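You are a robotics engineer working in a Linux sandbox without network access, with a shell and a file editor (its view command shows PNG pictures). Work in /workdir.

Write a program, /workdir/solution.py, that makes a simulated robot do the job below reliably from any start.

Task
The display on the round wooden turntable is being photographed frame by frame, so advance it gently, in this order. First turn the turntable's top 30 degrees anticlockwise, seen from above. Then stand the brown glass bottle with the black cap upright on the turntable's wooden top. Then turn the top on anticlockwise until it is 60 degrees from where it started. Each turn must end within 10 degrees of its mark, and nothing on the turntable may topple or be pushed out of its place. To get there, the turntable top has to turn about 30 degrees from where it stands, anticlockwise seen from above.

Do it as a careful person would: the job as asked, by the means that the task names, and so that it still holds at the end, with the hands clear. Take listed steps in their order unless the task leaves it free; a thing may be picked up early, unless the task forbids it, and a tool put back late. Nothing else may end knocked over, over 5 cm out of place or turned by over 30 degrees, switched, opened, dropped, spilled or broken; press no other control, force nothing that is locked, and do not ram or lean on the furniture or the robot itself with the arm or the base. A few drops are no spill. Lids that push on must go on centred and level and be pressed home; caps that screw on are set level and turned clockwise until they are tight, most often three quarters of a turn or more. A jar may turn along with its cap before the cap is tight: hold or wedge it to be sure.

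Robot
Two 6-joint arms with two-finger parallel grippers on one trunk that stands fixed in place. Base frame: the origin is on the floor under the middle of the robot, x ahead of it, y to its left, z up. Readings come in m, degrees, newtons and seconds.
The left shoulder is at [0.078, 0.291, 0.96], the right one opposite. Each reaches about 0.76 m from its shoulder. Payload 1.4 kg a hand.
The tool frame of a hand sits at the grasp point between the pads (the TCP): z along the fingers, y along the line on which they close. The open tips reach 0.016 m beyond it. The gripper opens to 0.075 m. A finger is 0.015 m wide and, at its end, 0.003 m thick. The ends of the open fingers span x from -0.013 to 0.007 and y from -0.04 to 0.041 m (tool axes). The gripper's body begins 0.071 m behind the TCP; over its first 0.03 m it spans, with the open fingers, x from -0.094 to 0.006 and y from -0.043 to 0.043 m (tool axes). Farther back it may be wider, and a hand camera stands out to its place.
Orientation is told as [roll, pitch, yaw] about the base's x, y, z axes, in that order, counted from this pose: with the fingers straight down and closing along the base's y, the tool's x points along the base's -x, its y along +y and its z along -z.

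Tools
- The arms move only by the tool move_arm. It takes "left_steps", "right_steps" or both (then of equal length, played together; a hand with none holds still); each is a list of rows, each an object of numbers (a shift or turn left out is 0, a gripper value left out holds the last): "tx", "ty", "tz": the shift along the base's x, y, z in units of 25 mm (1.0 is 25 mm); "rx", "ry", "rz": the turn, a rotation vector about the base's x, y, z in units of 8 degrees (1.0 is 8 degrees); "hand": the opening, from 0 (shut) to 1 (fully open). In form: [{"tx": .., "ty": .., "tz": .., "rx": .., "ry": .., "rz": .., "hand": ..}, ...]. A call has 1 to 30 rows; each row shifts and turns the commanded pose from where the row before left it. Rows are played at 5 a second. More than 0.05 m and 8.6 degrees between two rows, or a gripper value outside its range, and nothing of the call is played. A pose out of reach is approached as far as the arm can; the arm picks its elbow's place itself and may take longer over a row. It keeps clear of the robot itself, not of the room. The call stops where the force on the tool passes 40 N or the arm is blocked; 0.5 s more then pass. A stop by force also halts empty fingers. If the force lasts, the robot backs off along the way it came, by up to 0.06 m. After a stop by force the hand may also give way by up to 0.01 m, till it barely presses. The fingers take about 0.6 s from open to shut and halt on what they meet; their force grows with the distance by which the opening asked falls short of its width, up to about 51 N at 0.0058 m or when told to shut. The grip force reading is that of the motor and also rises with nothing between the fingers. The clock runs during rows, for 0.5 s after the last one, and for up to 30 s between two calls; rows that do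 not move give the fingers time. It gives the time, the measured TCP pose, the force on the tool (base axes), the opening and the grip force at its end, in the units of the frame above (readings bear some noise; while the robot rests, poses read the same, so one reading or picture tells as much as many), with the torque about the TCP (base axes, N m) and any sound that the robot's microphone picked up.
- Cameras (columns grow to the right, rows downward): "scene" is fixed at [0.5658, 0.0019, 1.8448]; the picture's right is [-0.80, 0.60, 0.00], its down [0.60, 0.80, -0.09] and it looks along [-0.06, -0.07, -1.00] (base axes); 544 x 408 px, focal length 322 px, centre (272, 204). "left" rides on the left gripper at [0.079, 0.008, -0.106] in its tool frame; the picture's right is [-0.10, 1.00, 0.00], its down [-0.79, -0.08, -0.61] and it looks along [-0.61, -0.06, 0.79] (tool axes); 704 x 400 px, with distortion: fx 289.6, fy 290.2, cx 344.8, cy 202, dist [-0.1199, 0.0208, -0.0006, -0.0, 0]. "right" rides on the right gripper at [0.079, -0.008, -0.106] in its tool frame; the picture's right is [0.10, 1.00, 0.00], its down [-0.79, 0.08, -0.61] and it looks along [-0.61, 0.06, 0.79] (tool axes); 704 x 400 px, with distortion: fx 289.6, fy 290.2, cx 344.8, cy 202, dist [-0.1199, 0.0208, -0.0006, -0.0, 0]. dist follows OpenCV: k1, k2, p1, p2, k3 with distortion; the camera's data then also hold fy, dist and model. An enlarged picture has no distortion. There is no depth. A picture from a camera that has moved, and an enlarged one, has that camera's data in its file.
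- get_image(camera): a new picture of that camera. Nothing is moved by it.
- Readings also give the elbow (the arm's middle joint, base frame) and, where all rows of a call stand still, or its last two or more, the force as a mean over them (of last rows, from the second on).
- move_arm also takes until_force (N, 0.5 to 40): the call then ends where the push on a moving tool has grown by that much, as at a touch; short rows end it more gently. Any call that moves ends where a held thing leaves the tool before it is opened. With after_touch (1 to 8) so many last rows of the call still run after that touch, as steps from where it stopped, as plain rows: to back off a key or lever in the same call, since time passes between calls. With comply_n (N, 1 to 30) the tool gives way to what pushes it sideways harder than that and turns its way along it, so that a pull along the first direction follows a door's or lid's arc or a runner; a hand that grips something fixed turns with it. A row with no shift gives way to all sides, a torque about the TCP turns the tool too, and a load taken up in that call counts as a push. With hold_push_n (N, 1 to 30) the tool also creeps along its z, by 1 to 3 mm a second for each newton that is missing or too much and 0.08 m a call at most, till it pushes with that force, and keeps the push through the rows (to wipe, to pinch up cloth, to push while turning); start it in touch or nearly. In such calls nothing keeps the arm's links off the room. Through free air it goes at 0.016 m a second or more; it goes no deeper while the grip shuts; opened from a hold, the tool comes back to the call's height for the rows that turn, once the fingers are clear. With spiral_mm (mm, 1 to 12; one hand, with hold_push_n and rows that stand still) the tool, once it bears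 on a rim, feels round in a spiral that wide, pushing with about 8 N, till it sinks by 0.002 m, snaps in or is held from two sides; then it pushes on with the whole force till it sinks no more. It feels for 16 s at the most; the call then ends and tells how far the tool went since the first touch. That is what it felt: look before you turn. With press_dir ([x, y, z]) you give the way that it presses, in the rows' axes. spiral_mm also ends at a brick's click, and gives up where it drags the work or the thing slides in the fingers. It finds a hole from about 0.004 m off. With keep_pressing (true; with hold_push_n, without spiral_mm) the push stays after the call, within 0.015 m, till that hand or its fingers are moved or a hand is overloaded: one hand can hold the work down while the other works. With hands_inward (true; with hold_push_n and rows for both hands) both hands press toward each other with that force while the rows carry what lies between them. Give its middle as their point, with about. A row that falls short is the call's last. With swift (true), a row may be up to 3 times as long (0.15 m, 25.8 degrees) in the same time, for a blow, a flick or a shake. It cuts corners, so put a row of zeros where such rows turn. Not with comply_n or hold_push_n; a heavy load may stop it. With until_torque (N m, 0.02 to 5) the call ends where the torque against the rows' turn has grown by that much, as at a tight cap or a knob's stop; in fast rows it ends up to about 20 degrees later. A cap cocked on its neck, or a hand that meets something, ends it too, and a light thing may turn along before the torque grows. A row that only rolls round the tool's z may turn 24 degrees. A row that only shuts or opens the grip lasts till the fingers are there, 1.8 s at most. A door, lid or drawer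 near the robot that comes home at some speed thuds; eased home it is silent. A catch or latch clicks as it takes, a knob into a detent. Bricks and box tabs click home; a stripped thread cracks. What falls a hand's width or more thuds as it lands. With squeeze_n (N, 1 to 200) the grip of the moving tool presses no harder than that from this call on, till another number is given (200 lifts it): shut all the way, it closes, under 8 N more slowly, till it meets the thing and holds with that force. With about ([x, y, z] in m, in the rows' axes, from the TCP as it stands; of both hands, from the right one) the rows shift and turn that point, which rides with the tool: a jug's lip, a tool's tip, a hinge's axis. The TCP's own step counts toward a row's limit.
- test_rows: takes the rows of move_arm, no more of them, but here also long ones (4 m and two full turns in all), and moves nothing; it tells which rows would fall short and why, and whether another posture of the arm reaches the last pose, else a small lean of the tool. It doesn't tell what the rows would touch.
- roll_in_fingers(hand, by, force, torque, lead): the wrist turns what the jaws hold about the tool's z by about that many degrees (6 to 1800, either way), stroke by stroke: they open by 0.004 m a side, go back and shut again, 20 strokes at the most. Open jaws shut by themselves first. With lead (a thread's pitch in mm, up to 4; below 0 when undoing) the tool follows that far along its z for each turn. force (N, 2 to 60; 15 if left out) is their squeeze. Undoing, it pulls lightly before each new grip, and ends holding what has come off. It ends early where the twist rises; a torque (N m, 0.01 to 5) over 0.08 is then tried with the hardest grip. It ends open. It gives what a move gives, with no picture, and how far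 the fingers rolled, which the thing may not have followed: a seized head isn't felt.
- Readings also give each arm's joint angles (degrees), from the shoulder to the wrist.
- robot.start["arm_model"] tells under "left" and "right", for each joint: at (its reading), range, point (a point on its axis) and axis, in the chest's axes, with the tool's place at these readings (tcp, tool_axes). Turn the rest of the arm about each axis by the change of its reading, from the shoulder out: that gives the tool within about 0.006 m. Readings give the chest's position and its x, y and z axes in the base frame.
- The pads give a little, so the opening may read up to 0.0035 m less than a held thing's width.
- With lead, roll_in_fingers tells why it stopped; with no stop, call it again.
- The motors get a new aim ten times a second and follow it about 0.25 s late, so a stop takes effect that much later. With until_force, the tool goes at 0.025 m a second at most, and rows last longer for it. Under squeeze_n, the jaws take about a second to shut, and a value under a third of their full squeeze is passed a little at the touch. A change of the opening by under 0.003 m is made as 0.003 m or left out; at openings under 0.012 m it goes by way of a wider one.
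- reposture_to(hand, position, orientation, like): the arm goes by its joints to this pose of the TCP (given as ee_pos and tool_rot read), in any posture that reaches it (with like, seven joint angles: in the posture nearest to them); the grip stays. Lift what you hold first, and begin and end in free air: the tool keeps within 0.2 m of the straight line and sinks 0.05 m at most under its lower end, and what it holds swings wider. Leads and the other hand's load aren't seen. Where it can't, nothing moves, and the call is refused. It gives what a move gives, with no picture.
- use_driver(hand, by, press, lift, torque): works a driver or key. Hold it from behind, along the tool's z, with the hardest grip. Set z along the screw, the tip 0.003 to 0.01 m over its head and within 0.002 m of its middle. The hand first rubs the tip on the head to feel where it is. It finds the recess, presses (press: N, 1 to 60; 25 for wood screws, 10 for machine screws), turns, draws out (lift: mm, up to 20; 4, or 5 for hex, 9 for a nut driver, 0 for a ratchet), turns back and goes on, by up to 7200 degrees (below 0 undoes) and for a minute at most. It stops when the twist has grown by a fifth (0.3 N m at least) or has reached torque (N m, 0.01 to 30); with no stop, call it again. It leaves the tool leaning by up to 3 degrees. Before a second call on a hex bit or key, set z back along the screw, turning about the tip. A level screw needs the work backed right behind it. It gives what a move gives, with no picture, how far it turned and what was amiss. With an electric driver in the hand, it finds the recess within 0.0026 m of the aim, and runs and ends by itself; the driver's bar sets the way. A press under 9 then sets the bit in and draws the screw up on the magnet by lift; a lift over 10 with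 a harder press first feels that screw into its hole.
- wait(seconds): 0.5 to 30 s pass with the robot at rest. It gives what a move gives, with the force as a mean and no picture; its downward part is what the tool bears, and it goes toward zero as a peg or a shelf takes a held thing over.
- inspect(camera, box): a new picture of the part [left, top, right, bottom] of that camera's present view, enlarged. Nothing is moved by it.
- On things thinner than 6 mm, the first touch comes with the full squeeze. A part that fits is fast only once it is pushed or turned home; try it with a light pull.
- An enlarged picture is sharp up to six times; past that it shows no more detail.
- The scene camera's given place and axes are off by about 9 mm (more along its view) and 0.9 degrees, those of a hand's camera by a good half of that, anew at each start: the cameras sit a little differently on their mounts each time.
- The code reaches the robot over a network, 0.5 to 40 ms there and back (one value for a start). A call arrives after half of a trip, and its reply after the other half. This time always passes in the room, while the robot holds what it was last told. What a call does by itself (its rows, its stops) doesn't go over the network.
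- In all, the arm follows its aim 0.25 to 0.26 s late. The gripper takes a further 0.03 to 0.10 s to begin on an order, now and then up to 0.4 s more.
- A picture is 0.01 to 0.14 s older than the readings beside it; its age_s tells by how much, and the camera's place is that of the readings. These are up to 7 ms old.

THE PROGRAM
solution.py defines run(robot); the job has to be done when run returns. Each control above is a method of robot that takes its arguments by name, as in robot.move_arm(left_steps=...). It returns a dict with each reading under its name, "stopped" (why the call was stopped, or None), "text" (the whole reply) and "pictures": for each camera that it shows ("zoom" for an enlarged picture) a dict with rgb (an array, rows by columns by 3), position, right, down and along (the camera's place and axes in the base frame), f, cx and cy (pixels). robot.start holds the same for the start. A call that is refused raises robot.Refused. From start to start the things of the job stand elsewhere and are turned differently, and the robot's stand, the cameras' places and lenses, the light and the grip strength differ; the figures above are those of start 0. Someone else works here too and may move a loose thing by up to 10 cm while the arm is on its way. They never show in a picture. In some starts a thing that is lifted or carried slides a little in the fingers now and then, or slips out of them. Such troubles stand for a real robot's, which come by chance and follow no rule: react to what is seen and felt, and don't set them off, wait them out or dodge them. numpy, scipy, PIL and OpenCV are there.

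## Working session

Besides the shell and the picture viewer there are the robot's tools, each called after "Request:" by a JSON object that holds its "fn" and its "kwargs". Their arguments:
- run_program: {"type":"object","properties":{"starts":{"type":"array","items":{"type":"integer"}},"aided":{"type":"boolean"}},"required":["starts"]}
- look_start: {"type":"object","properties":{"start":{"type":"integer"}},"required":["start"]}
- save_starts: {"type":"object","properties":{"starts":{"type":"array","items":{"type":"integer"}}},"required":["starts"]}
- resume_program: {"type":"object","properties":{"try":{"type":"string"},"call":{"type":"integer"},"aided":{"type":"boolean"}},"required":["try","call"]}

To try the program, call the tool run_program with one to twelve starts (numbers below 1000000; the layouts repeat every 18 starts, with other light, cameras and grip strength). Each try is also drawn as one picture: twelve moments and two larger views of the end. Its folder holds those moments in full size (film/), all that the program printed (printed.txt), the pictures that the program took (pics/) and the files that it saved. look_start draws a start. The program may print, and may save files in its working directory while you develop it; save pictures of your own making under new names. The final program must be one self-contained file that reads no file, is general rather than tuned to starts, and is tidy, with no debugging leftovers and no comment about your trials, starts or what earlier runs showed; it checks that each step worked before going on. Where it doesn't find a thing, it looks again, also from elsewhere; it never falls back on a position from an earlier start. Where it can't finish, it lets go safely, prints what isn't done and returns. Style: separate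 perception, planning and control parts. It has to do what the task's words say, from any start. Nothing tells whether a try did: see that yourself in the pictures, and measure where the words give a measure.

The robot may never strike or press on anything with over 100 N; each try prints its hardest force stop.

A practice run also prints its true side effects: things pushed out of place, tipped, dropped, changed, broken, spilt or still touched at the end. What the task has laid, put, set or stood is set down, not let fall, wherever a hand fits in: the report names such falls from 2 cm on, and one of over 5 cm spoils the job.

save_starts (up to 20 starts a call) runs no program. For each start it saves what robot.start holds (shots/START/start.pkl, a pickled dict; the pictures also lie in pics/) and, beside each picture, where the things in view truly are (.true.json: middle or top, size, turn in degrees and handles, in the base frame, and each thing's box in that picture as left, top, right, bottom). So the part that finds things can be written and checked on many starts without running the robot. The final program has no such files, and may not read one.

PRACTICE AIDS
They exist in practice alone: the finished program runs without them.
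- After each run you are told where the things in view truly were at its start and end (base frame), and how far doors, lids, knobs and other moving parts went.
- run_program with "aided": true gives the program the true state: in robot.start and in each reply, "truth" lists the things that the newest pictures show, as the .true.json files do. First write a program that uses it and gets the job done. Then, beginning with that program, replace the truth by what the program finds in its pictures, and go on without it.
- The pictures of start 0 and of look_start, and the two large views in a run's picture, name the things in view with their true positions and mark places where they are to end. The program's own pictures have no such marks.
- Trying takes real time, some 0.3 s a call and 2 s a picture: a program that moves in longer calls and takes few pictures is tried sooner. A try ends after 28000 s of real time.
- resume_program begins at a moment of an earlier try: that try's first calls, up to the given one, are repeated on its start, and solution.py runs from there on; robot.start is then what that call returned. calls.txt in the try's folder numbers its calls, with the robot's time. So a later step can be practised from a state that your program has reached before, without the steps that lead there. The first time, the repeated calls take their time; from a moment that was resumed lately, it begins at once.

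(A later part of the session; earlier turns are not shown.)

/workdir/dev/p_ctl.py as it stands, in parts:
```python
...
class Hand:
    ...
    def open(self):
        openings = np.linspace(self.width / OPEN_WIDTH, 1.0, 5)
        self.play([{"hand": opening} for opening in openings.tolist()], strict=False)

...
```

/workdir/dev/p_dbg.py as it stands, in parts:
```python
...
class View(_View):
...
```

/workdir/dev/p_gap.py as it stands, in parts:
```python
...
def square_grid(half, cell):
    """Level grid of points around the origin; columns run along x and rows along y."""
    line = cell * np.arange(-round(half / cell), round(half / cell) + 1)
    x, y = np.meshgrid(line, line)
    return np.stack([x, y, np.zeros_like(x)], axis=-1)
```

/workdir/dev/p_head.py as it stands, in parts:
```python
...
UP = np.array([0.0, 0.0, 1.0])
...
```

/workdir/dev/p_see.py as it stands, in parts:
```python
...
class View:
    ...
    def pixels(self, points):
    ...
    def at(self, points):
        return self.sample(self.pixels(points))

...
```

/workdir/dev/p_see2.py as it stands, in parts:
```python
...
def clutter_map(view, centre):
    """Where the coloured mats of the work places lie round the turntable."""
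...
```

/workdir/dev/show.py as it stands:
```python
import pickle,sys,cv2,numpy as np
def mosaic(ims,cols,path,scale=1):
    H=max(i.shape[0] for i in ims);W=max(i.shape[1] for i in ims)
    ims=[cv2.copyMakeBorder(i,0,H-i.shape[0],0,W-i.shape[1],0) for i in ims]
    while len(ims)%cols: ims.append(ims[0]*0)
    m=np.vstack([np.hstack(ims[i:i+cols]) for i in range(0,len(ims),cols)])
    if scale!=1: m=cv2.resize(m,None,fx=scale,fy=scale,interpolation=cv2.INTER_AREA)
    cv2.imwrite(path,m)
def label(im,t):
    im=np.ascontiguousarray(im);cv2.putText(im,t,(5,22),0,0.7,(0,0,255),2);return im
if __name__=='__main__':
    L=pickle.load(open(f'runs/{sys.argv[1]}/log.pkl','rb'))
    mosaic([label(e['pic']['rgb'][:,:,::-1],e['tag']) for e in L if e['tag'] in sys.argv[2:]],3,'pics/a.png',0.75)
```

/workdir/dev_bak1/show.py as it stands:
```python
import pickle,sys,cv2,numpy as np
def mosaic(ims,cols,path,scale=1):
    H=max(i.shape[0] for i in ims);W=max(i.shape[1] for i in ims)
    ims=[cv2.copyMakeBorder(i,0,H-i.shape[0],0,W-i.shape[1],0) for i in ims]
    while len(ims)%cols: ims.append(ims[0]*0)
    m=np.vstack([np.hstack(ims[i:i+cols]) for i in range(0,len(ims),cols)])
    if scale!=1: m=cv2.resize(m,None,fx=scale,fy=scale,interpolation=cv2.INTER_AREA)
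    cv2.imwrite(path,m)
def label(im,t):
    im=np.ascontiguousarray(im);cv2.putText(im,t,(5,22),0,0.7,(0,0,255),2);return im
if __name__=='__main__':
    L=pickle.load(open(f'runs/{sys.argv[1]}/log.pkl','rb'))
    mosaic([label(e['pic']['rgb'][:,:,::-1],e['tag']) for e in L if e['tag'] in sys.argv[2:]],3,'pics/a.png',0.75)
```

```bash
cd /workdir; cat dev/p_see.py dev/p_gap.py dev/p_see2.py
```

```text
# ======================================================================================
# Perception
# ======================================================================================

YELLOW, RED, LIGHT = range(3)
DISC_SEEN, BOTTLE_SEEN, GRAIN_SEEN = 0.35, 0.22, 0.35    # least scores that count as a find


class View:
    """A picture with its camera. Its features are yellowness, redness and log brightness."""

    def __init__(self, picture):
        self.position = np.array(picture["position"], float)
        self.axes = np.array([picture["right"], picture["down"], picture["along"]], float).T
        self.focal = np.array([picture["f"], picture.get("fy", picture["f"])])
        self.middle = np.array([picture["cx"], picture["cy"]]) - 0.5
        self.distortion = np.array(picture.get("dist", np.zeros(5)), float)
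        self.rgb = cv2.GaussianBlur(picture["rgb"].astype(np.float32), (0, 0), 0.8)
        self.size = np.array(self.rgb.shape[1::-1])
        red, green, blue = self.rgb.transpose(2, 0, 1)
        grey = self.rgb.mean(2)
        self.features = np.dstack([((red + green) / 2 - blue) / (grey + 20), (red - green) / (red + green + 30),
                                   np.log(grey + 10)])

    def ideal(self, points):
        local = (points - self.position) @ self.axes
        return local[..., :2] / np.maximum(local[..., 2:], 1e-3)

    def pixels(self, points):
        xy = self.ideal(points)
        k1, k2, p1, p2, k3 = self.distortion
        x, y = xy[..., 0], xy[..., 1]
        r2 = np.minimum(x * x + y * y, 3.0)
        radial = 1 + r2 * (k1 + r2 * (k2 + r2 * k3))
        bent = np.stack([x * radial + p2 * (r2 + 2 * x * x), y * radial + p1 * (r2 + 2 * y * y)], axis=-1)
        return np.clip(self.middle + self.focal * bent, -9999, 9999)

    def shows(self, pixels, margin=0):
        return ((pixels >= margin) & (pixels <= self.size - 1 - margin)).all(-1)

    def sample(self, pixels):
        """Features at a two-dimensional array of pixels; NaN outside the picture."""
        return cv2.remap(self.features, pixels.astype(np.float32), None, cv2.INTER_LINEAR, borderValue=(np.nan,) * 3)

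    def at(self, points):
        return self.sample(self.pixels(points))

    def pixel_size(self, point):
        return np.linalg.norm(point - self.position) / self.focal[0]


def wood_edge(inside, outside):
    """For views in which yellowness is counted from that of the wood."""
    step = inside - outside
    shaded = np.clip(step[..., LIGHT] / 0.5, 0, 1) * (step[..., YELLOW] > 0)
    rim = np.clip(np.tanh(step[..., YELLOW] / 0.06) + 0.4 * shaded, -0.3, 1.2) * (outside[..., LIGHT] > 3.0)
    return rim - 0.3 * np.clip(1 + outside[..., YELLOW] / 0.04, 0, 1) * (outside[..., LIGHT] > 4.6)


def glass_edge(inside, outside):
    tint_in, tint_out = (np.minimum(side[..., YELLOW] + side[..., RED], 0.55) for side in (inside, outside))
    return np.clip((tint_in - tint_out) / 0.3, -0.3, 1) * (inside[..., RED] > 0.04)


def cap_edge(inside, outside):
    lighter = np.maximum(outside[..., LIGHT], 4.0) - np.maximum(inside[..., LIGHT], 4.0)
    redder = outside[..., RED] - inside[..., RED]
    return np.clip(np.maximum(lighter / 0.6, redder / 0.17), -0.3, 1) * (inside[..., RED] < 0.13)


# A shape lists its convex parts, the foremost last: (radius, height) pairs, edge samples, the edge's look.
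DISC = [([(0.190, -0.018), (0.193, -0.015), (0.193, -0.003), (0.190, 0.0)], 130, wood_edge),
        ([(0.110, 0.0), (0.110, 0.06)], 0, None)]
BOTTLE = [([(0.0215, 0.0), (0.0235, 0.003), (0.0235, 0.058)], 70, glass_edge),
          ([(0.0235, 0.058), (0.0235, 0.064), (0.021, 0.070), (0.012, 0.082)], 60, glass_edge),
          ([(0.014, 0.087), (0.014, 0.104)], 45, cap_edge)]


@dataclass
class Sighting:
    """A round body as fitted to a picture."""

    foot: np.ndarray
    axes: np.ndarray = field(default_factory=lambda: np.eye(3))
    score: float = 0.0

    def point(self, height):
        return self.foot + height * self.axes[:, 2]

    def wrapping(self, radius, height):
        """Points of a cylinder round the body."""
        ring = radius * level(np.arange(0.0, 360, 20))
        return self.foot + np.vstack([ring, ring + height * UP]) @ self.axes.T

    def seen_from(self, place, axes):
        return Sighting((self.foot - place) @ axes, axes.T @ self.axes, self.score)

    def carried_by(self, place, axes):
        return Sighting(place + axes @ self.foot, axes @ self.axes, self.score)


def outline(view, shape, body):
    """For each part, points of its visible outline (in the body's frame) and their normals in the picture."""
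    parts, hulls = [], []
    ring = level(np.arange(0.0, 360, 4))
    for profile, count, edge in shape[::-1]:
        points = np.vstack([radius * ring + height * UP for radius, height in profile])
        flat = view.ideal(body.foot + points @ body.axes.T).astype(np.float32)
        loop = cv2.convexHull(flat, returnPoints=False).ravel()
        loop = np.r_[loop, loop[0]]
        pixels = view.pixels(body.foot + points[loop] @ body.axes.T)
        shown = view.shows(pixels, -20)
        walked = np.r_[0, np.cumsum(np.linalg.norm(np.diff(pixels, axis=0), axis=1) * (shown[1:] & shown[:-1]) + 1e-6)]
        stops = np.linspace(0, walked[-1], count + 2)[1:-1]
        points = np.stack([np.interp(stops, walked, points[loop, i]) for i in range(3)], axis=1)
        tangents = np.diff(pixels, axis=0)[np.searchsorted(walked, stops) - 1]
        normals = tangents[:, ::-1] * [1, -1] / (np.linalg.norm(tangents, axis=1, keepdims=True) + 1e-9)
        clear = np.array([all(cv2.pointPolygonTest(hull, p.tolist(), False) < 0 for hull in hulls)
                          for p in view.ideal(body.foot + points @ body.axes.T)])
        if clear.any():
            parts.append((points[clear], normals[clear], edge))
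        hulls.append(flat[loop])
    return parts


def fit_outline(view, shape, guess, shift, turn=(0.0, 0.0, 0.0), pivot=None, searches=1):
    """Fit a shape to a picture by shrinking random searches around a guess.

    shift (m) and turn (degrees, about the pivot) tell how far the guess may be off in the base axes.
    """
    spread = np.r_[shift, np.radians(turn)]
    pivot = guess.foot if pivot is None else pivot
    random = np.random.default_rng(0)
    girth = shape[0][0][1][0] / view.pixel_size(guess.foot)
    widest = np.clip(max(shift) / view.pixel_size(guess.foot), 2.0, np.clip(0.45 * girth, 2.0, 20.0))

    def bodies(offsets):
        turns = Rotation.from_rotvec(offsets[:, 3:] * spread[3:]).as_matrix()
        return pivot + offsets[:, :3] * spread[:3] + turns @ (guess.foot - pivot), turns @ guess.axes

    def scores(offsets, around, reach):
        feet, axes = bodies(offsets)
        edges = []
        for points, normals, edge in outline(view, shape, around):
            pixels = view.pixels(feet[:, None] + points @ axes.transpose(0, 2, 1))
            edges.append(edge(view.sample(pixels - reach * normals), view.sample(pixels + reach * normals)))
        return np.nan_to_num(np.hstack(edges)).mean(1)

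    def search():
        mean, scatter, body = np.zeros(6), np.eye(6), guess
        for number, reach in enumerate(np.geomspace(widest, 1.5, 18)):
            offsets = random.multivariate_normal(mean, scatter, 500 if number else 2500)
            merit = scores(offsets, body, reach) - 0.008 * (offsets ** 2).sum(1)
            steps = offsets[np.argsort(merit)[-50:]] - mean
            scatter = 0.75 * steps.T @ steps / len(steps) + 0.25 * scatter + 1e-9 * np.eye(6)
            mean = mean + steps.mean(0)
            body = Sighting(*(part[0] for part in bodies(mean[None])))
        return replace(body, score=float(scores(mean[None], body, 2.5)[0]))

    return max((search() for _ in range(searches)), key=lambda body: body.score)

class GapMap:
    """Signed distance to the marked cells of a square map that is centred on the turntable."""

    def __init__(self, marked, cell):
        self.cell, self.middle = cell, (len(marked) - 1) / 2
        if marked.any():
            self.gaps = cell * (ndimage.distance_transform_edt(~marked) - ndimage.distance_transform_edt(marked))
        else:
            self.gaps = np.ones(marked.shape)

    def at(self, points):
        index = np.stack([points[..., 1], points[..., 0]]) / self.cell + self.middle
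        return ndimage.map_coordinates(self.gaps, index, order=1, mode="nearest")


def square_grid(half, cell):
    """Level grid of points around the origin; columns run along x and rows along y."""
    line = cell * np.arange(-round(half / cell), round(half / cell) + 1)
    x, y = np.meshgrid(line, line)
    return np.stack([x, y, np.zeros_like(x)], axis=-1)



def ring_mean(image, cell, inner, outer):
    """Mean of a map over a ring round each cell; cells with NaN are left out."""
    radius = flat_norm(square_grid(outer, cell))
    ring = ((radius >= inner) & (radius <= outer)).astype(np.float32)
    total, count = (cv2.filter2D(part.astype(np.float32), -1, ring, borderType=cv2.BORDER_CONSTANT)
                    for part in (np.nan_to_num(image), np.isfinite(image)))
    return np.where(count > 0.3 * ring.sum(), total / np.maximum(count, 1), np.nan)


def peaks(scores, cell, spacing, count):
    """Indices of the highest local maxima of a map."""
    scores = np.nan_to_num(scores, nan=-9.0)
    found = np.argwhere((scores == ndimage.maximum_filter(scores, int(spacing / cell))) & (scores > 0))
    return sorted(map(tuple, found), key=lambda index: -scores[index])[:count]


def disc_candidates(view):
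    """Places that look like an even, pale wooden ring round a dark stand, each with its score."""
    cell = 0.008
    grid = square_grid(0.8, cell) + [0.5, 0.0, TOP_Z]
    seen = view.at(grid)
    yellow, light = seen[..., YELLOW], np.minimum(seen[..., LIGHT], 5.2)

    def unevenness(image):
        return np.sqrt(np.abs(ring_mean(image ** 2, cell, 0.145, 0.18) - ring_mean(image, cell, 0.145, 0.18) ** 2))

    contrast = ring_mean(light, cell, 0.135, 0.18) - ring_mean(light, cell, 0.0, 0.07)
    pale = np.clip(yellow, -0.1, 0.25)
    wooden = ring_mean(pale, cell, 0.15, 0.185) - ring_mean(pale, cell, 0.2, 0.22)
    scores = np.minimum(contrast, 0.8) - unevenness(light) - 4 * unevenness(yellow) + 5 * wooden
    return [Sighting(grid[index], score=scores[index]) for index in peaks(scores * (contrast > 0.3) - 0.3, cell, 0.15, 3)]


def bottle_candidates(view, centre):
    """Feet of what looks like brown glass on or near the turntable, best first."""
    cell, shoulder = 0.004, 0.07
    grid = square_grid(0.6, cell)
    feet = centre + grid - (TOP_Z - TABLE_Z) * (flat_norm(grid) > DISC_RADIUS)[..., None] * UP
    seen = view.at(feet + shoulder * UP)
    brown = np.clip(seen[..., RED], -0.03, 0.25) - 0.1 * np.clip(seen[..., LIGHT], 3.9, 5.0)
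    scores = ring_mean(brown, cell, 0.0, 0.024) - ring_mean(brown, cell, 0.036, 0.05) - 0.02
    return [feet[index] for index in peaks(scores * (flat_norm(grid) > 0.115), cell, 0.06, 4)]


def disk(radius):
    return (flat_norm(square_grid(radius, 1.0)) <= radius).astype(np.uint8)


def wood_view(view, centre, hidden=()):
    """A copy of the view in which nothing is yellower than the top's wood, and sets of points are blanked."""
    covered = np.zeros(view.size[::-1], np.uint8)
    for points in hidden:
        cv2.fillConvexPoly(covered, cv2.convexHull(view.pixels(points).round().astype(np.int32)), 1)
    view = copy(view)
    view.features = np.where(cv2.dilate(covered, disk(6))[..., None], np.nan, view.features)
    ring = view.at(centre + np.array([0.12, 0.14, 0.16])[:, None, None] * level(np.arange(0.0, 360, 2)))
    ring = ring[np.isfinite(ring[..., LIGHT])]
    if len(ring):
        off = view.features - np.median(ring[ring[:, LIGHT] >= np.percentile(ring[:, LIGHT], 35)], axis=0)
        unlike = np.maximum(off[..., YELLOW] - 0.15, 0) + np.maximum(np.abs(off[..., RED]) - 0.035, 0)
        view.features[..., YELLOW] = np.maximum(np.minimum(off[..., YELLOW], 0.04) - 3 * unlike, -0.15)
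    return view


def covered_wood(view, centre):
    """Where the camera sees something else than the top's wood: dark things and colourless ones."""
    cell = 0.002
    grid = square_grid(0.23, cell)
    seen, out = view.at(centre + grid), flat_norm(grid)
    wood = np.nanpercentile(seen[(out > 0.15) & (out < 0.18)], 30, axis=0)
    cloth = np.nanmedian(seen[(out > 0.205) & (out < 0.23)], axis=0)
    other = (seen[..., LIGHT] < wood[LIGHT] - 0.6) | (seen[..., YELLOW] < 0.45 * wood[YELLOW] + 0.55 * cloth[YELLOW])
    other = np.where(np.isnan(seen[..., LIGHT]), out < 0.135, other) & (out < DISC_RADIUS - 0.008)
    return GapMap(ndimage.binary_opening(ndimage.binary_closing(other, disk(2)), disk(3)), cell)


def display_map(view, centre):
    """Where things stand on the top: the places over which the wood is covered at every height."""
    cell = 0.002
    grid = square_grid(0.3, cell)
    covered, camera = covered_wood(view, centre), view.position - centre
    behind = [camera + (grid + height * UP - camera) * camera[2] / (camera[2] - height) for height in (0.006, 0.06)]
    return GapMap((np.max([covered.at(points) for points in behind], axis=0) < 0.002) | (flat_norm(grid) < 0.08), cell)


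def clutter_map(view, centre):
    """Where the coloured mats of the work places lie round the turntable."""
    cell = 0.01
    grid = square_grid(0.7, cell)
    seen, out = view.at(centre + grid - (TOP_Z - TABLE_Z) * UP), flat_norm(grid)
    cloth = np.nanmedian(seen[(out > 0.21) & (out < 0.24)], axis=0)
    coloured = (seen[..., YELLOW] > cloth[YELLOW] + 0.1) & (seen[..., LIGHT] > cloth[LIGHT] - 0.9) & (out > 0.215)
    mats = cv2.morphologyEx(coloured.astype(np.uint8), cv2.MORPH_CLOSE, disk(2))
    marked = np.zeros_like(mats)
    for contour in cv2.findContours(mats, cv2.RETR_EXTERNAL, cv2.CHAIN_APPROX_SIMPLE)[0]:
        if cv2.contourArea(contour) * cell ** 2 > 0.006:
            cv2.fillPoly(marked, [contour], 1)
    return GapMap(ndimage.binary_closing(marked, disk(9)) | (marked > 0), cell)


def wood_grain(view, centre):
    """The top's pattern, unrolled: rows are radii and columns half degrees. Zero where it is covered."""
    ring = np.arange(0.115, 0.183, 0.002)[:, None, None] * level(np.arange(0.0, 360, 0.5))
    seen = view.at(centre + ring)
    weight = np.isfinite(seen[..., LIGHT]) * (covered_wood(view, centre).at(ring) > 0.01) * 1.0
    tone = weight * np.nan_to_num(2 * seen[..., YELLOW] - seen[..., LIGHT])

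    def smooth(columns):
        total, count = (ndimage.gaussian_filter1d(part, columns, axis=1, mode="wrap") for part in (tone, weight))
        return total / np.maximum(count, 1e-6)

    return weight * np.tanh((smooth(1.5) - smooth(12.0)) / 0.04)


def turn_between(before, after):
    """Degrees by which the grain has turned anticlockwise, and how well the patterns then agree."""
    def overlap(a, b):
        return np.fft.irfft(np.fft.rfft(a).conj() * np.fft.rfft(b)).sum(0)

    energy = overlap(before ** 2, after != 0) * overlap(before != 0, after ** 2)
    agreement = overlap(before, after) / np.sqrt(np.maximum(energy, 0.05 * energy.max()) + 1e-9)
    turns = wrap(np.arange(0.0, 360, 0.5))
    best = np.argmax(agreement * (np.abs(turns - 30) < 85))
    return turns[best], agreement[best]


class Overhead:
    """The fixed camera. It tells places from the middle of the top, which cancels its mounting error."""

    def __init__(self, robot):
        self.robot = robot
        self.whole = self.disc = self.first_grain = None

    def close_up(self, point, half):
        size = self.whole.size
        span = min(half / self.whole.pixel_size(point), size[1] / 2) * size / size[1]
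        middle = np.clip(self.whole.pixels(point), span, size - span)
        box = np.r_[middle - span, middle + span].round().astype(int).tolist()
        return View(self.robot.inspect(camera="scene", box=box)["pictures"]["zoom"])

    def fit_disc(self, guess):
        view = self.close_up(guess.foot, 0.24)
        return fit_outline(wood_view(view, guess.foot), DISC, guess, (0.015, 0.015, 0.015), searches=2), view

    def find_disc(self):
        """The top and a close-up of it, or None."""
        if self.disc is not None:
            disc, view = self.fit_disc(self.disc)
            return (disc, view) if disc.score > DISC_SEEN else None
        fits = [(guess.score, *self.fit_disc(guess)) for guess in disc_candidates(self.whole)]
        likeness, disc, view = max(fits, key=lambda fit: fit[0] + fit[1].score, default=(0.0, None, None))
        return (disc, view) if disc and likeness + disc.score > 1.15 else None

    def find_bottle(self, views):
        rough = [fit_outline(view, BOTTLE, Sighting(foot), (0.012, 0.012, 0.0))
                 for view in views for foot in bottle_candidates(view, self.disc.foot)]
        for guess in sorted(rough, key=lambda body: -body.score)[:3]:
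            bottle = fit_outline(self.close_up(guess.point(0.05), 0.1), BOTTLE, guess, (0.006, 0.006, 0.0))
            if bottle.score > 0.36:
                return bottle.foot - self.disc.foot
        return None

    def survey(self):
        """The world as it stands now, or None where the top or its turn can't be made out."""
        self.whole = View(self.robot.get_image(camera="scene")["pictures"]["scene"])
        found = self.find_disc()
        if found is None:
            return None
        self.disc, view = found
        foot = self.disc.foot
        grain = wood_grain(view, foot)
        if self.first_grain is None:
            self.first_grain = grain
        turned, agreement = turn_between(self.first_grain, grain)
        if agreement < GRAIN_SEEN:
            return None
        return World(np.r_[foot[:2], TOP_Z], turned, display_map(view, foot), clutter_map(self.whole, foot),
                     self.find_bottle([view, self.whole]))


def disc_from_hand(view, tcp, centre, hidden):
    """The top's middle, and the turn about the TCP that levels what this hand's camera sees; or None.

    The camera tells the distance well and the bearing no better than the fixed camera, so these are averaged.
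    """
    disc = fit_outline(wood_view(view, centre, hidden), DISC, Sighting(centre), (0.018, 0.018, 0.010),
                       (4.0, 4.0, 0.0), tcp, searches=4)
    if disc.score < DISC_SEEN:
        return None
    levelling = Rotation.align_vectors([UP], [disc.axes[:, 2]])[0].as_matrix()
    seen = levelling @ (disc.foot - tcp)
    return tcp + spin(seen, 0.5 * wrap(bearing(centre - tcp) - bearing(seen))), levelling


def bottle_from_hand(view, guess, doubt, lean=3.0, least=BOTTLE_SEEN):
    """The bottle near the guess, which may be off by doubt (m) and lean (degrees); or None."""
    shift = (doubt, doubt, min(doubt, 0.012))
    bottle = fit_outline(view, BOTTLE, guess, shift, (lean, lean, 0.0), guess.point(0.05), searches=3)
    return bottle if bottle.score > least else None


def bottle_from_afar(view, tcp, centre, hidden):
    """The foot of the bottle, told from the top's middle, wherever it stands in a hand's view; or None."""
    centre, levelling = disc_from_hand(view, tcp, centre, hidden) or (centre, np.eye(3))
    view = copy(view)
    view.position, view.axes = tcp + levelling @ (view.position - tcp), levelling @ view.axes
    found = [bottle_from_hand(view, Sighting(foot), 0.025, least=0.45) for foot in bottle_candidates(view, centre)]
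    found = [bottle for bottle in found if bottle is not None]
    return max(found, key=lambda bottle: bottle.score).foot - centre if found else None
```

```bash
cd /workdir; cat dev/p_dbg.py dev/t23.py dev/t21.py dev/t24.py dev/res.sh dev/p_res.py; cat runs/021_start112/printed.txt; ls runs/021_start112 runs | tail -40
```

```text
import pickle, sys
_run, _fit, _View = run, fit_outline, View
LOG, STATE, TRACE = [], {}, False
def _mm(v): return str(np.round(np.array(v) * 1000).astype(int).tolist()).replace(' ', '')
class View(_View):
    def __init__(self, picture):
        super().__init__(picture)
        self.entry = dict(pic=picture, state=dict(STATE), fits=[], where=[f.f_code.co_name for f in (sys._getframe(i) for i in (1, 2, 3))])
        LOG.append(self.entry)
def fit_outline(view, shape, guess, *a, **k):
    b = _fit(view, shape, guess, *a, **k)
    view.entry['fits'].append(dict(disc=shape is DISC, guess=(guess.foot, guess.axes), args=a, kw=k, foot=b.foot, axes=b.axes, score=b.score))
    return b
class Spy:
    def __init__(self, robot): self.robot = robot; self.start = robot.start; self.Refused = robot.Refused; self.n = 0; self.note(robot.start)
    def note(self, r):
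        for t in r.get('truth') or []:
            if t['name'] == 'lemon fragrance bottle' and 'bottle' in STATE and min(STATE['left_gripper_width'] % .074, .03) + min(STATE['right_gripper_width'] % .074, .03) < .03 and t['centre'][2] < .8 and np.linalg.norm(np.array(t['centre']) - STATE['bottle']['centre']) > .008: print('  c%d MOVED' % self.n, STATE['bottle']['centre'], t['centre'], STATE['left_ee_pos'], STATE['right_ee_pos'])
            if t['name'] in ('turntable top', 'lemon fragrance bottle'): STATE[t['name'].split()[-1]] = t
        for k, v in r.items():
            if k.split('_')[-1] in ('pos', 'rot', 'width') or k == 't': STATE[k] = v
    def __getattr__(self, name):
        def call(**kw):
            r = getattr(self.robot, name)(**kw); self.note(r); self.n += 1; STATE['call'] = self.n
            for line in r['text'].split('\n'):
                if name == 'move_arm' and line.strip() and not line.startswith(('stops so far', 't:', 'left_', 'right_', 'chest ', 'right joints allow', 'left joints allow')): print('  c%d' % self.n, line[:150])
            if name == 'move_arm':
                side = 'left' if 'left_steps' in kw else 'right'
                STATE['elbow'] = min(STATE.get('elbow', 999), r[side + '_joint angles'][3]); STATE['force'] = max(STATE.get('force', 0), np.linalg.norm(r[side + '_ft_force']))
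            if TRACE and name == 'move_arm':
                side = 'left' if 'left_steps' in kw else 'right'
                if r[side + '_ee_pos'][2] < 0.86:
                    self.note(self.robot.get_image(camera='scene')); self.n += 1
                    p = np.array(r[side + '_ee_pos']) - STATE['top']['centre']
                    with open('trace.txt', 'a') as f: print(self.n, sys._getframe(3).f_code.co_name, sys._getframe(4).f_code.co_name, 'ang %.1f r %.0f z %.0f' % (bearing(p), 1000 * flat_norm(p), 1000 * p[2]), 'now', STATE['top']['now'], r[side + '_tool_rot'], r[side + '_ft_force'], np.round(r[side + '_joint angles']).astype(int).tolist(), file=f)
            return r
        return call
def _wrap(cls, name, say):
    f = getattr(cls, name)
    def g(self, *a, **k):
        r = f(self, *a, **k); print('  c%d' % STATE.get('call', 0), name[:4], *say(self, r, *a)); return r
    setattr(cls, name, g)
def _true_bottle():
    b = STATE.get('bottle'); return b and _mm(np.array(b['centre']) - STATE['top']['centre']) + str(b['tilt'])
_wrap(Job, 'survey', lambda s, r: (s.world.turned.item(), STATE.get('top', {}).get('now'), None if s.world.bottle is None else _mm(s.world.bottle), _true_bottle(), 'e%.0f f%.0f' % (STATE.pop('elbow', 0), STATE.pop('force', 0))))
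_wrap(Hand, 'bear_down', lambda s, r, t, *a: (r, _mm(s.place - t)))
def _announce(name):
    f = getattr(Job, name)
    def g(self, hand, plan):
        print('  ', *[round(float(v), 1) if isinstance(v, float) else round(float(bearing(v))) if k == 'spot' else v for k, v in vars(plan).items()]); f(self, hand, plan)
    setattr(Job, name, g)
_announce('drag'); _announce('transfer')
_held = Job.held_bottle
def _h(self, hand, view, last):
    r = _held(self, hand, view, last); a = r.axes[:, 2]
    with open('holds.txt', 'a') as f: print(STATE['call'], hand.width, _mm(r.point(0.052)), '%.1f %.1f %.2f' % (np.degrees(np.arctan2(a[0], -a[2])), np.degrees(a[1]), r.score), _true_bottle(), _mm(hand.place - np.array(STATE['top']['centre'])) if 'top' in STATE else '', file=f)
    return r
Job.held_bottle = _h
def run(robot):
    try: _run(Spy(robot))
    finally: pickle.dump(LOG, open('log.pkl', 'wb'))
from lib import *
ims=[];seen=set()
for p in sorted(glob.glob('runs/01[1-9]*/log.pkl')+glob.glob('runs/0[2-9]*/log.pkl'))[::-1]:
    n=p.split('/')[1][4:]
    if n in seen or (len(sys.argv)>1 and n[5:] not in sys.argv[1:]): continue
    L=[e for e in pickle.load(open(p,'rb')) if e['where'][1]=='close_up' and e['fits'] and e['fits'][0]['disc'] and e['fits'][0]['score']>.45]
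    if len(L)<2: continue
    seen.add(n);e=L[1];v=View(e['pic']);f=e['fits'][0];d=fit_outline(wood_view(v,f['foot']),DISC,Sighting(f['foot']),(0.015,0.015,0.015),searches=2)
    D=display_map(v,d.foot);G=square_grid(.3,.002);im=cv2.remap(v.rgb,v.pixels(d.foot+G).astype(np.float32),None,1)[:,:,::-1].astype(np.uint8).copy()
    im[np.abs(D.gaps)<.003]=(255,0,255);ims.append(label(np.ascontiguousarray(im[::-1][45:-45,45:-45]),n))
mosaic(ims,4,'pics/a.png',1.7)
from lib import *
from multiprocessing import Pool
class Turned:
    def __init__(s,m,a): s.m,s.a=m,a
    def at(s,p): return s.m.at(spin(p,-s.a))
def work(n):
    st=pickle.load(open(f'shots/{n}/start.pkl','rb'));T={t['name']:t for t in json.load(open(f'shots/{n}/pics/000_scene.true.json'))['things']}
    v=View(st['pictures']['scene']);c=np.array(T['turntable top']['centre']);c[2]=TOP_Z
    g=disc_candidates(v)[0];d=fit_outline(wood_view(v,g.foot),DISC,g,(0.015,0.015,0.015),searches=2)
    v0=View(pickle.load(open('shots/0/start.pkl','rb'))['pictures']['scene']);g=disc_candidates(v0)[0];d0=fit_outline(wood_view(v0,g.foot),DISC,g,(0.015,0.015,0.015),searches=2)
    D=Turned(display_map(v0,d0.foot),-45. if n==1 else 0.);b=np.array(T['lemon fragrance bottle']['centre'])-0.05*UP-c
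    w=World(c,0.,D,clutter_map(v,d.foot),b);arms={k:ArmModel(st,k) for k in('left','right')};o=[str(n)];t0=time.time()
    for _ in range(6):
        mark=60 if w.bottle_rides() else 30
        if abs(mark-w.turned)>3:
            S=min(plan_strokes(w,arms,mark-w.turned),key=lambda s:s.cost,default=None)
            if S is None: o.append('NONE');break
            P=press_place(c,S.start+np.array([0,.5,1])*S.sweep);A=tool_axes([S.heading]*3,S.tilt)
            gap=min(w.clearance(P[i:i+1],A[:1],0,S.sweep*i/2)[0][0] for i in range(3))
            o.append(f'{S.side[0]}{S.start:.0f}+{S.sweep:.0f} t{S.tilt:.0f} c{S.cost:.1f} e{arms[S.side].solve(P,A)[0][:,2].min():.0f} g{1000*gap:.0f}')
            w=replace(w,turned=w.turned+S.sweep,display=Turned(D,w.turned+S.sweep),bottle=spin(w.bottle,S.sweep) if w.bottle_rides() else w.bottle)
        elif not w.bottle_rides():
            S=min(plan_transfers(w,arms),key=lambda s:s.cost);A=tool_axes([S.grasp_heading,S.place_heading],S.tilt);P=np.array([grasp_place(c+x,a) for x,a in zip((w.bottle,S.spot),A)])
            o.append(f'T{S.side[0]} t{S.tilt:.0f} h{S.grasp_heading:.0f}>{S.place_heading:.0f} @{bearing(S.spot)%360:.0f} c{S.cost:.1f} e{arms[S.side].solve(P,A)[0][1,2]:.0f} room{1000*(w.display.at(S.spot[None])[0]-BOTTLE_RADIUS):.0f} g{(1000*w.clearance(P,A,.075,with_bottle=False)[0]).round().astype(int)}')
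            w=replace(w,bottle=S.spot)
    return ' | '.join(o)+' %.0fs'%(time.time()-t0)
if __name__=='__main__': print('\n'.join(Pool(2).map(work,range(18))))
from lib import *
from t21 import Turned
v0=View(pickle.load(open('shots/0/start.pkl','rb'))['pictures']['scene']);g=disc_candidates(v0)[0];d0=fit_outline(wood_view(v0,g.foot),DISC,g,(0.015,0.015,0.015),searches=2);D=display_map(v0,d0.foot)
for n in (4,5,0):
    st=pickle.load(open(f'shots/{n}/start.pkl','rb'));T={t['name']:t for t in json.load(open(f'shots/{n}/pics/000_scene.true.json'))['things']}
    v=View(st['pictures']['scene']);c=np.array(T['turntable top']['centre']);c[2]=TOP_Z
    g=disc_candidates(v)[0];arms={k:ArmModel(st,k) for k in('left','right')}
    for a in (165,171,177,183,189):
        w=World(c,30.,Turned(D,30),clutter_map(v,g.foot),SPOT_RADIUS*level(a));o=[]
        for side in arms:
          for sw in (30,15):
            S=min(strokes_of(w,side,arms[side],sw),key=lambda s:s.cost,default=None)
            if S is None: o.append('-');continue
            P=press_place(c,S.start+np.array([0,.5,1])*S.sweep);A=tool_axes([S.heading]*3,S.tilt)
            gap=min(w.clearance(P[i:i+1],A[:1],0,S.sweep*i/2)[0][0] for i in range(3))
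            o.append(f'{S.side[0]}{S.start:.0f}+{S.sweep:.0f} h{S.heading:.0f} t{S.tilt:.0f} c{S.cost:.1f} e{arms[S.side].solve(P,A)[0][:,2].min():.0f} g{1000*gap:.0f}')
        print(n,a,'room %.0f'%(1000*(w.display.at(w.bottle[None])[0]-BOTTLE_RADIUS)),' | '.join(o))
#!/bin/sh
cd /workdir; dev/build.sh dbg >/dev/null
python3 - "$1" >> solution.py <<'F'
import pickle,sys,json,numpy as np
s=pickle.load(open(f'/workdir/shots/{sys.argv[1]}/start.pkl','rb'))
print('START =',json.dumps({k:s[k] for k in('arm_model','chest axes','chest position','left_tool_rot','right_tool_rot')},default=lambda a:np.array(a).tolist()).replace('true','True').replace('false','False').replace('null','None'))
F
echo "STROKES = $2" >> solution.py
cat dev/p_res.py >> solution.py

def run(robot):
    st = pickle.load(open('/workdir/shots/1/start.pkl', 'rb')) if False else None
    spy = Spy(robot)
    hands = {}
    for side in ('left', 'right'):
        h = Hand.__new__(Hand); h.robot, h.side, h.reading = spy, side, robot.start
        h.model = ArmModel(START, side); h.aim, h.aim_axes = h.place, h.axes; hands[side] = h
    job = Job.__new__(Job); job.hands = hands; job.arms = {k: h.model for k, h in hands.items()}; job.overhead = Overhead(spy)
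    job.survey()
    for s in STROKES:
        if len(s) == 5: job.attempt(job.drag, [Stroke(*s, 0.0)])
        else: job.attempt(job.transfer, [Transfer(*s[:4], SPOT_RADIUS * level(s[4]), 0.0)])
    print([_mm(h.place - h.aim) for h in hands.values()])
  c6 surv 0.0 None [-304,117,-36] None e104 f4
   right 190.0 30.0 6.4 35.0 4.8
  c13 bear True [2,2,-1]
  c21 surv 32.0 None [-304,117,-36] None e60 f13
   right 45.0 25.3 7.6 180 7.8
  c50 bear True [0,1,-3]
  c57 surv 31.5 None [-155,1,0] None e65 f11
   right 210.0 14.2 3.1 35.0 9.7
  c65 bear True [2,2,-2]
  c73 surv 45.5 None [-152,-35,0] None e56 f8
Not done: turning the top to 60 degrees (there is no free way within reach).
012_start6
012_start7
012_start8
012_start9
013_start9
014_start1
015_start1
016_start1
017_start1
017_start10
017_start11
017_start12
017_start13
017_start9
018_start9
019_start12
019_start13
019_start5
019_start9
020_start14
020_start15
020_start16
020_start17
020_start2
021_start108
021_start109
021_start110
021_start111
021_start112
021_start113

runs/021_start112:
calls.txt
film
film.png
holds.txt
log.pkl
pics
printed.txt
solution.py
```

```bash
cd /workdir; cat dev/lib.py; python3 dev/t23.py 108 109 110 111 112 113
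```

```text
import sys,pickle,json,glob,time,os
sys.path.insert(0,'/workdir/dev')
from show import mosaic,label
exec(''.join(open(f'/workdir/dev/p_{n}.py').read() for n in ['head','see','gap','see2','plan'] if os.path.exists(f'/workdir/dev/p_{n}.py')))
np.set_printoptions(precision=1,suppress=True,linewidth=170)
def draw(view,shape,body,im=None,col=(255,0,255)):
    im=np.ascontiguousarray(view.rgb[:,:,::-1].astype(np.uint8)) if im is None else im
    for pts,n,_ in outline(view,shape,body):
        for u in view.pixels(body.foot+pts@body.axes.T): cv2.circle(im,tuple((u*8).astype(int)),9,col,-1,cv2.LINE_AA,3)
    return im
```

View /workdir/pics/a.png

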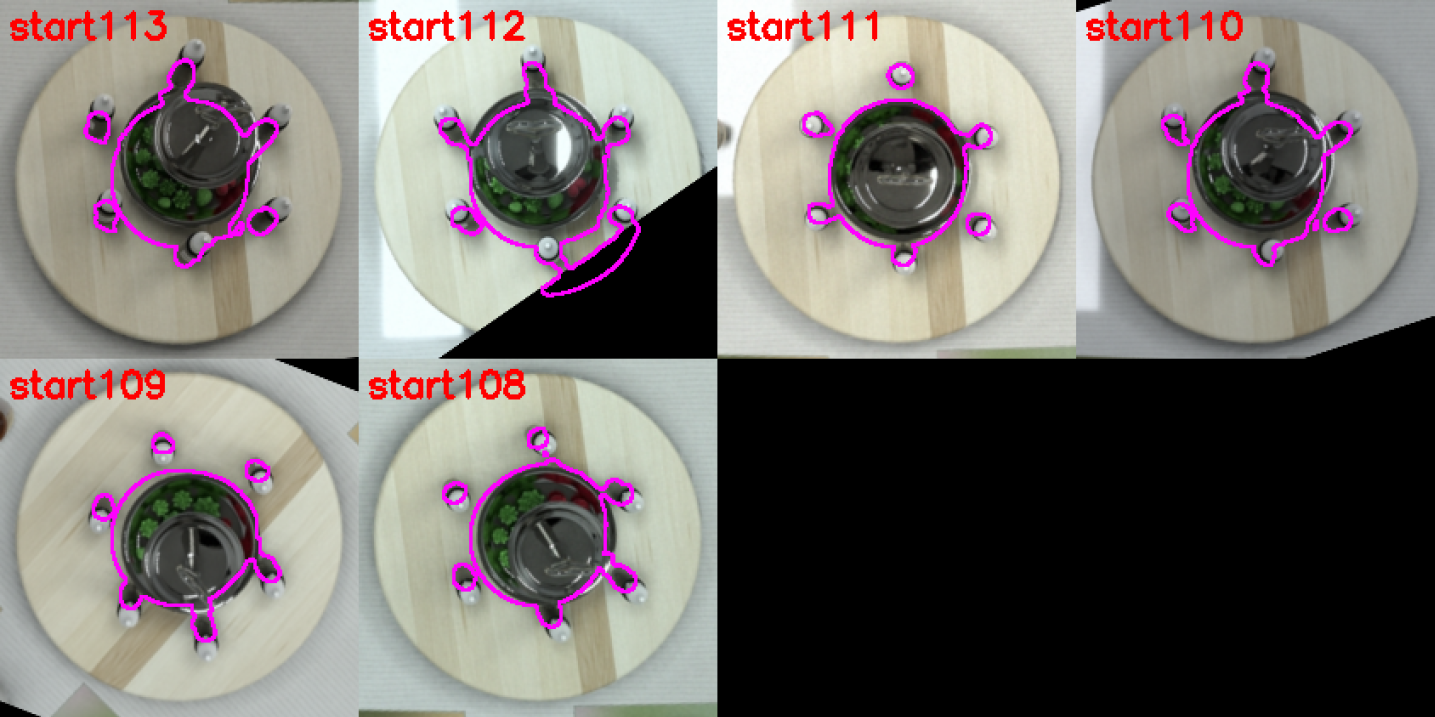

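```bash
cd /workdir; cat > dev/t25.py <<'E'
from lib import *
def worlds(run):
    L=pickle.load(open(f'runs/{run}/log.pkl','rb'));out=[];whole=None
    for e in L:
        if e['where'][1]=='survey' or e['where'][0]=='survey': whole=View(e['pic'])
        if e['where'][1]=='close_up' and e['fits'] and e['fits'][0]['disc'] and e['fits'][0]['score']>.45:
            out.append((whole,View(e['pic']),e['fits'][0]['foot']))
    return out
if __name__=='__main__':
    W=worlds(sys.argv[1]);ims=[]
    for whole,v,f in W[-4:]:
        C=clutter_map(whole,f);G=square_grid(.7,.004);im=cv2.remap(whole.rgb,whole.pixels(f+G-.036*UP).astype(np.float32),None,1)[:,:,::-1].astype(np.uint8).copy()
        im[np.abs(C.at(G))<.005]=(255,0,255);ims.append(np.ascontiguousarray(im[::-1]));print(f*1000)
    mosaic(ims,4,'pics/a.png',1.1)
E
python3 dev/t25.py 021_start112; grep -n test_rows runs/021_start112/calls.txt | cut -c1-200 | tail; wc -l runs/021_start112/calls.txt
```

```text
[782.3 -61.2 788.1]
[782.2 -61.3 788.7]
[782.1 -61.2 788.7]
[782.2 -61.3 788.7]
7:7 13.2 s test_rows
22:22 49.1 s test_rows
58:58 100.2 s test_rows
73 runs/021_start112/calls.txt
```

View /workdir/pics/a.png

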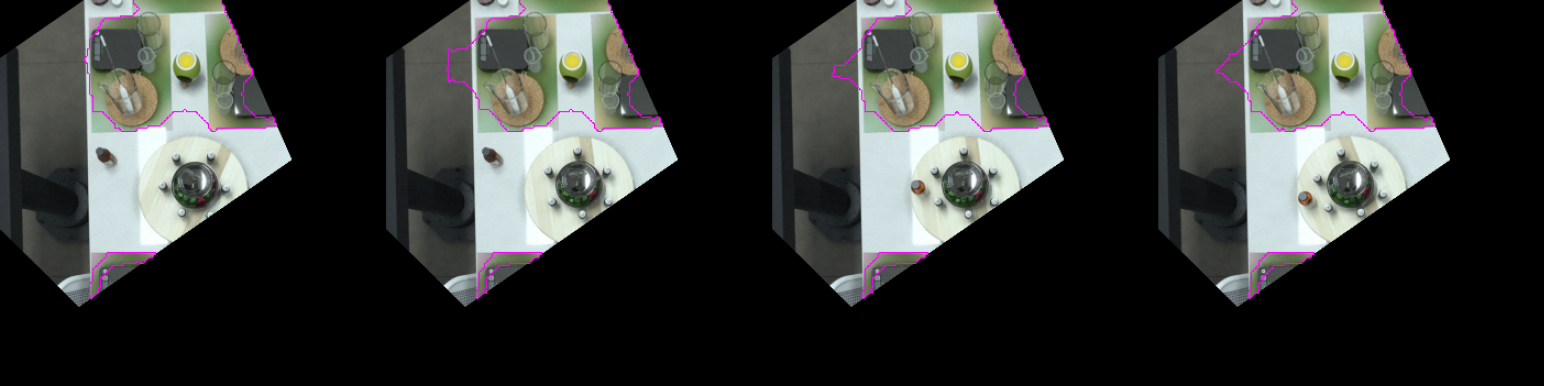

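```bash
cd /workdir; for d in runs/01[0-9]_* runs/02*; do echo "$d: $(grep -E '^ +(left|right) |surv' $d/printed.txt | sed -E 's/ +c[0-9]+ surv ([-0-9.]+).* (e[0-9]+ f[0-9]+)?$/=>\1 \2/' | tr -s ' ' | tr '\n' '|' | cut -c1-260)"; done | tail -42; grep -n "tilt, slew" dev_bak1/p_plan.py runs/01[1-8]*/solution.py | cut -c1-190 | awk -F: '{print $1,$3}' | awk '!s[$NF $(NF-7) $(NF-8)]++'
```

```text
runs/011_start0:  c7 survey (0.0, 155.0, '[-243,132,-36]', ('[-243,131,23]', 0))| c26 survey (28.5, 183.6, '[-243,131,-36]', ('[-243,131,23]', 0))| c77 survey (29.0, 184.0, None, ('[-152,5,59]', 0))|
runs/011_start3:  c7 survey (0.0, 155.0, '[-228,55,-36]', ('[-231,55,23]', 0))| c26 survey (28.5, 183.4, '[-227,54,-36]', ('[-231,55,23]', 0))| c62 survey (28.0, 183.1, '[-147,14,0]', ('[-152,15,59]', 0))| c81 survey (58.5, 213.6, '[-135,-66,0]', ('[-139,-64,59]', 0))|
runs/012_start1:  c7 surv 0.0 155.0 [-222,137,-36] [-224,137,23]0| right 105.0 30.0 -47.6 35.0 1.7| c26 surv 29.0 184.0 [-222,137,-36] [-224,137,23]0| right 30.0 -90.5 -44.3 132 12.1| c58 surv 18.0 173.2 [-78,130,0] [-79,130,59]0| right 190.0 42.0 -7.0 35.0 1.3| c74 surv 69.0 
runs/012_start4:  c7 surv 0.0 155.0 [-300,124,-36] [-304,126,23]0| right 205.0 30.0 11.8 35.0 0.9| c25 surv 29.0 184.2 [-300,124,-36] [-304,126,23]0| right 38.0 26.6 8.1 177 6.8| c58 surv 29.5 184.4 [-145,0,0] [-148,3,59]0| right 210.0 30.5 30.5 35.0 4.2| c76 surv 59.5 214.1 [
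runs/012_start6:  c7 surv 0.0 155.0 [-274,152,-36] [-278,155,23]0| right 210.0 30.0 16.3 35.0 0.8| c24 surv 32.0 186.8 [-274,151,-36] [-278,155,23]0| left 45.0 -25.5 -3.4 180 7.4| c58 surv 32.5 187.3 [-150,-11,0] [-154,-9,59]0| right 230.0 27.5 12.0 35.0 1.3| c76 surv 64.0 218
runs/012_start7:  c8 surv 0.0 155.0 [-231,-20,-36] [-232,-20,23]0| right 215.0 30.0 12.0 35.0 0.9| c27 surv 31.5 186.4 [-232,-21,-36] [-232,-20,23]0| right 38.0 29.9 69.9 -111 6.4| c65 surv 33.5 188.4 [-51,-149,0] [-52,-153,59]0| right 180.0 26.5 4.0 35.0 1.5| c87 surv 59.5 21
runs/012_start8:  c7 surv 0.0 155.0 [-232,124,-36] [-233,122,23]0| right 205.0 30.0 12.1 35.0 0.9| c25 surv 31.0 186.2 [-231,124,-36] [-233,122,23]0| right 45.0 22.2 8.3 177 6.4| c59 surv 31.0 186.0 [-155,10,0] [-156,8,59]0| right 215.0 29.0 9.9 35.0 3.0| c78 surv 61.5 216.4 [
runs/012_start9:  c7 surv 0.0 155.0 [-336,151,-36] [-341,151,23]0| right 205.0 30.0 11.7 35.0 0.8| c27 surv 27.0 182.1 [-335,151,-36] [-341,151,23]0| right 45.0 32.5 -6.7 177 7.5|
runs/013_start9: 
runs/014_start1:  c7 surv 0.0 155.0 [-221,137,-36] [-224,137,23]0| right 105.0 30.0 -47.6 35.0 1.8| c35 surv 28.5 183.8 [-221,137,-36] [-224,137,23]0| right 0.0 -30.4 -115.5 -168 12.6| c75 surv 28.0 183.4 [-147,-24,0] [-147,-22,59]0| right 130.0 32.0 -59.2 35.0 1.3| c99 surv 5
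runs/015_start1:  c5 surv 0.0 223.7 [-148,21,0] [-151,21,59]0| right 115.0 -9.0 -25.0 35.0 0.0| c32 surv -11.0 212.7 [-142,46,0] [-144,50,59]0| right 200.0 16.5 -6.7 35.0 0.0| c59 surv 5.5 229.3 [-150,7,0] [-153,7,59]0|
runs/016_start1:  c4 surv 0.0 None [-222,137,-36] None| right 30.0 -90.5 -44.3 132 0.0| c36 surv -20.5 None [-55,127,0] None|
runs/017_start1:  c6 surv 0.0 155.0 [-221,137,-36] [-224,137,23]0| right 105.0 30.0 -47.5 35.0 1.7| c23 surv 28.0 183.1 [-222,137,-36] [-224,137,23]0| right 0.0 -30.5 -115.5 -168 12.6| c55 surv 28.0 182.8 [-150,-33,0] [-150,-34,59]0| right 130.0 32.0 -59.9 35.0 1.5| c70 surv 5
runs/017_start10:  c5 surv 0.0 155.0 [-331,47,-36] [-332,46,23]0| right 205.0 30.0 8.8 35.0 0.8| c23 surv 28.5 183.4 [-330,47,-36] [-332,46,23]0| right 38.0 20.3 6.0 177 7.4| c59 surv 28.5 183.5 [-146,12,0] [-146,14,59]0| right 220.0 31.5 5.4 35.0 1.6| c76 surv 61.0 216.1 [-130
runs/017_start11:  c5 surv 0.0 155.0 [-281,43,-36] [-282,44,23]0| right 210.0 30.0 12.9 35.0 0.8| c22 surv 30.5 185.4 [-280,43,-36] [-282,44,23]0| right 45.0 41.0 -2.9 180 6.1| c59 surv 30.5 185.3 [-155,-1,0] [-157,-2,59]0| right 230.0 29.5 8.3 35.0 1.1| c76 surv 62.5 217.3 [-1
runs/017_start12:  c7 surv 0.0 155.0 [-307,152,-36] [-309,149,23]0| right 205.0 30.0 12.3 35.0 0.8| c23 surv 30.0 185.0 [-309,150,-36] [-309,149,23]0| right 38.0 33.1 9.8 177 8.3| c65 surv 29.5 184.8 [-126,-6,0] [-126,-5,59]0| left 120.0 30.5 -6.7 35.0 1.2| c83 surv 59.0 214.2 
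runs/017_start13:  c7 surv 0.0 155.0 [-351,50,-36] [-351,53,23]0| right 205.0 30.0 18.0 35.0 1.0| c25 surv 29.5 184.6 [-351,50,-36] [-351,53,23]0| left 45.0 -22.2 -0.2 -177 8.1| c63 surv 29.5 184.9 [-155,-8,0] [-158,-6,59]0| left 125.0 30.5 0.3 35.0 1.8| c73 surv 29.5 184.9 [-1
runs/017_start9:  c5 surv 0.0 155.0 [-336,151,-36] [-341,151,23]0| right 205.0 30.0 11.6 35.0 0.8| c21 surv 27.5 182.5 [-336,151,-36] [-341,151,23]0| right 45.0 32.5 -6.7 177 7.6| c62 surv 27.0 181.8 [-133,-11,0] [-137,-12,59]0| right 215.0 33.0 28.9 35.0 3.5| c80 surv 48.5 20
runs/018_start9: 
runs/019_start12: =>0.0 e105 f4| right 205.0 30.0 12.4 35.0 0.8|=>31.0 e68 f10| right 38.0 33.1 10.1 177 7.2|=>31.0 e70 f13| right 220.0 29.0 8.7 35.0 2.2|=>60.5 e48 f10|
runs/019_start13: =>0.0 e104 f4| right 200.0 30.0 19.2 35.0 2.8|=>29.5 e48 f12| right 45.0 29.7 13.8 177 8.2|=>29.5 e49 f13| left 130.0 30.5 -21.2 35.0 4.9|=>59.0 e38 f18|
runs/019_start5: =>0.0 e105 f5| left 145.0 30.0 -25.0 35.0 3.4|=>33.0 e44 f16| right 45.0 30.5 12.3 -177 6.5|=>32.5 e45 f15| left 140.0 27.5 -23.2 35.0 5.8|=>63.0 e44 f9|
runs/019_start9: =>0.0 e104 f5| right 200.0 30.0 2.8 35.0 1.3|=>27.5 e51 f11| right 45.0 32.6 9.0 174 7.7|=>27.5 e65 f9| right 220.0 16.2 9.4 35.0 3.2|=>43.5 e40 f14| right 165.0 16.5 15.1 35.0 4.7|=>58.0 e53 f12|
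runs/020_start14: =>0.0 e105 f5| right 210.0 30.0 23.2 35.0 0.8|=>29.5 e91 f9| right 38.0 42.5 -2.2 177 6.0|=>29.5 e90 f7| left 120.0 30.5 -16.8 35.0 1.4|=>61.0 e73 f10|
runs/020_start15: =>0.0 e105 f4| right 200.0 30.0 1.7 35.0 1.1|=>30.5 e71 f8| right 45.0 24.2 8.2 174 7.3|=>30.5 e84 f7| right 220.0 14.8 -1.5 35.0 3.1|=>44.5 e68 f10| right 230.0 15.5 16.3 35.0 3.2|=>61.0 e50 f9|
runs/020_start16: =>0.0 e104 f3| right 200.0 30.0 4.2 35.0 2.0|=>30.0 e54 f11| right 45.0 26.8 9.2 177 7.0|=>29.5 e64 f12| right 215.0 15.2 2.2 35.0 4.7|=>47.0 e54 f10| right 225.0 13.0 10.1 35.0 7.4|=>60.5 e44 f13|
runs/020_start17: =>0.0 e104 f4| right 205.0 30.0 17.4 35.0 0.8|=>30.0 e91 f9| right 38.0 32.1 6.8 177 4.8|=>30.0 e101 f7| right 225.0 30.0 12.6 35.0 1.3|=>61.0 e70 f9|
runs/020_start2: =>0.0 e104 f3| right 205.0 30.0 1.3 35.0 1.0|=>29.5 e72 f10| right 45.0 32.9 9.2 174 5.6|=>29.5 e82 f11| right 225.0 15.2 18.2 35.0 3.0|=>46.0 e63 f11| right 230.0 14.0 7.4 35.0 3.1|=>62.0 e57 f9|
runs/021_start108: =>0.0 e105 f2| right 205.0 30.0 4.1 35.0 0.9|=>32.5 e76 f9| right 38.0 27.4 10.8 180 6.1|=>33.0 e74 f8| left 125.0 27.0 -15.8 35.0 1.7|=>60.0 e59 f13|
runs/021_start109: =>0.0 e105 f3| right 100.0 30.0 -47.7 35.0 1.8|=>28.0 e105 f12| right 0.0 9.4 -118.9 -171 13.0|=>25.0 e102 f8| right 130.0 35.0 -64.0 35.0 1.8|=>57.0 e104 f8|
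runs/021_start110: =>0.0 e105 f3| right 205.0 30.0 3.6 35.0 1.0|=>32.0 e70 f9| right 45.0 20.3 -5.1 180 5.5|=>32.5 e76 f12| right 220.0 27.5 10.2 35.0 2.9|=>64.0 e51 f10|
runs/021_start111: =>0.0 e104 f5| right 205.0 30.0 7.0 35.0 1.2|=>28.5 e75 f6| right 45.0 22.0 -2.1 180 5.5|=>28.5 e65 f11| left 125.0 31.5 -12.9 35.0 3.1|=>60.0 e62 f12|
runs/021_start112: =>0.0 e104 f4| right 190.0 30.0 6.4 35.0 4.8|=>32.0 e60 f13| right 45.0 25.3 7.6 180 7.8|=>31.5 e65 f11| right 210.0 14.2 3.1 35.0 9.7|=>45.5 e56 f8|
runs/021_start113: =>0.0 e105 f2| right 200.0 30.0 27.7 35.0 2.9|=>31.5 e44 f11| right 45.0 29.5 11.8 180 6.8|=>32.5 e37 f15| left 145.0 27.5 -26.3 35.0 6.3|=>61.0 e46 f15|
dev_bak1/p_plan.py         start, tilt, slew = combinations(np.arange(0.0, 360, 5), [20.0, 25, 30, 35], [-40.0, -20, 0, 20, 40])
```

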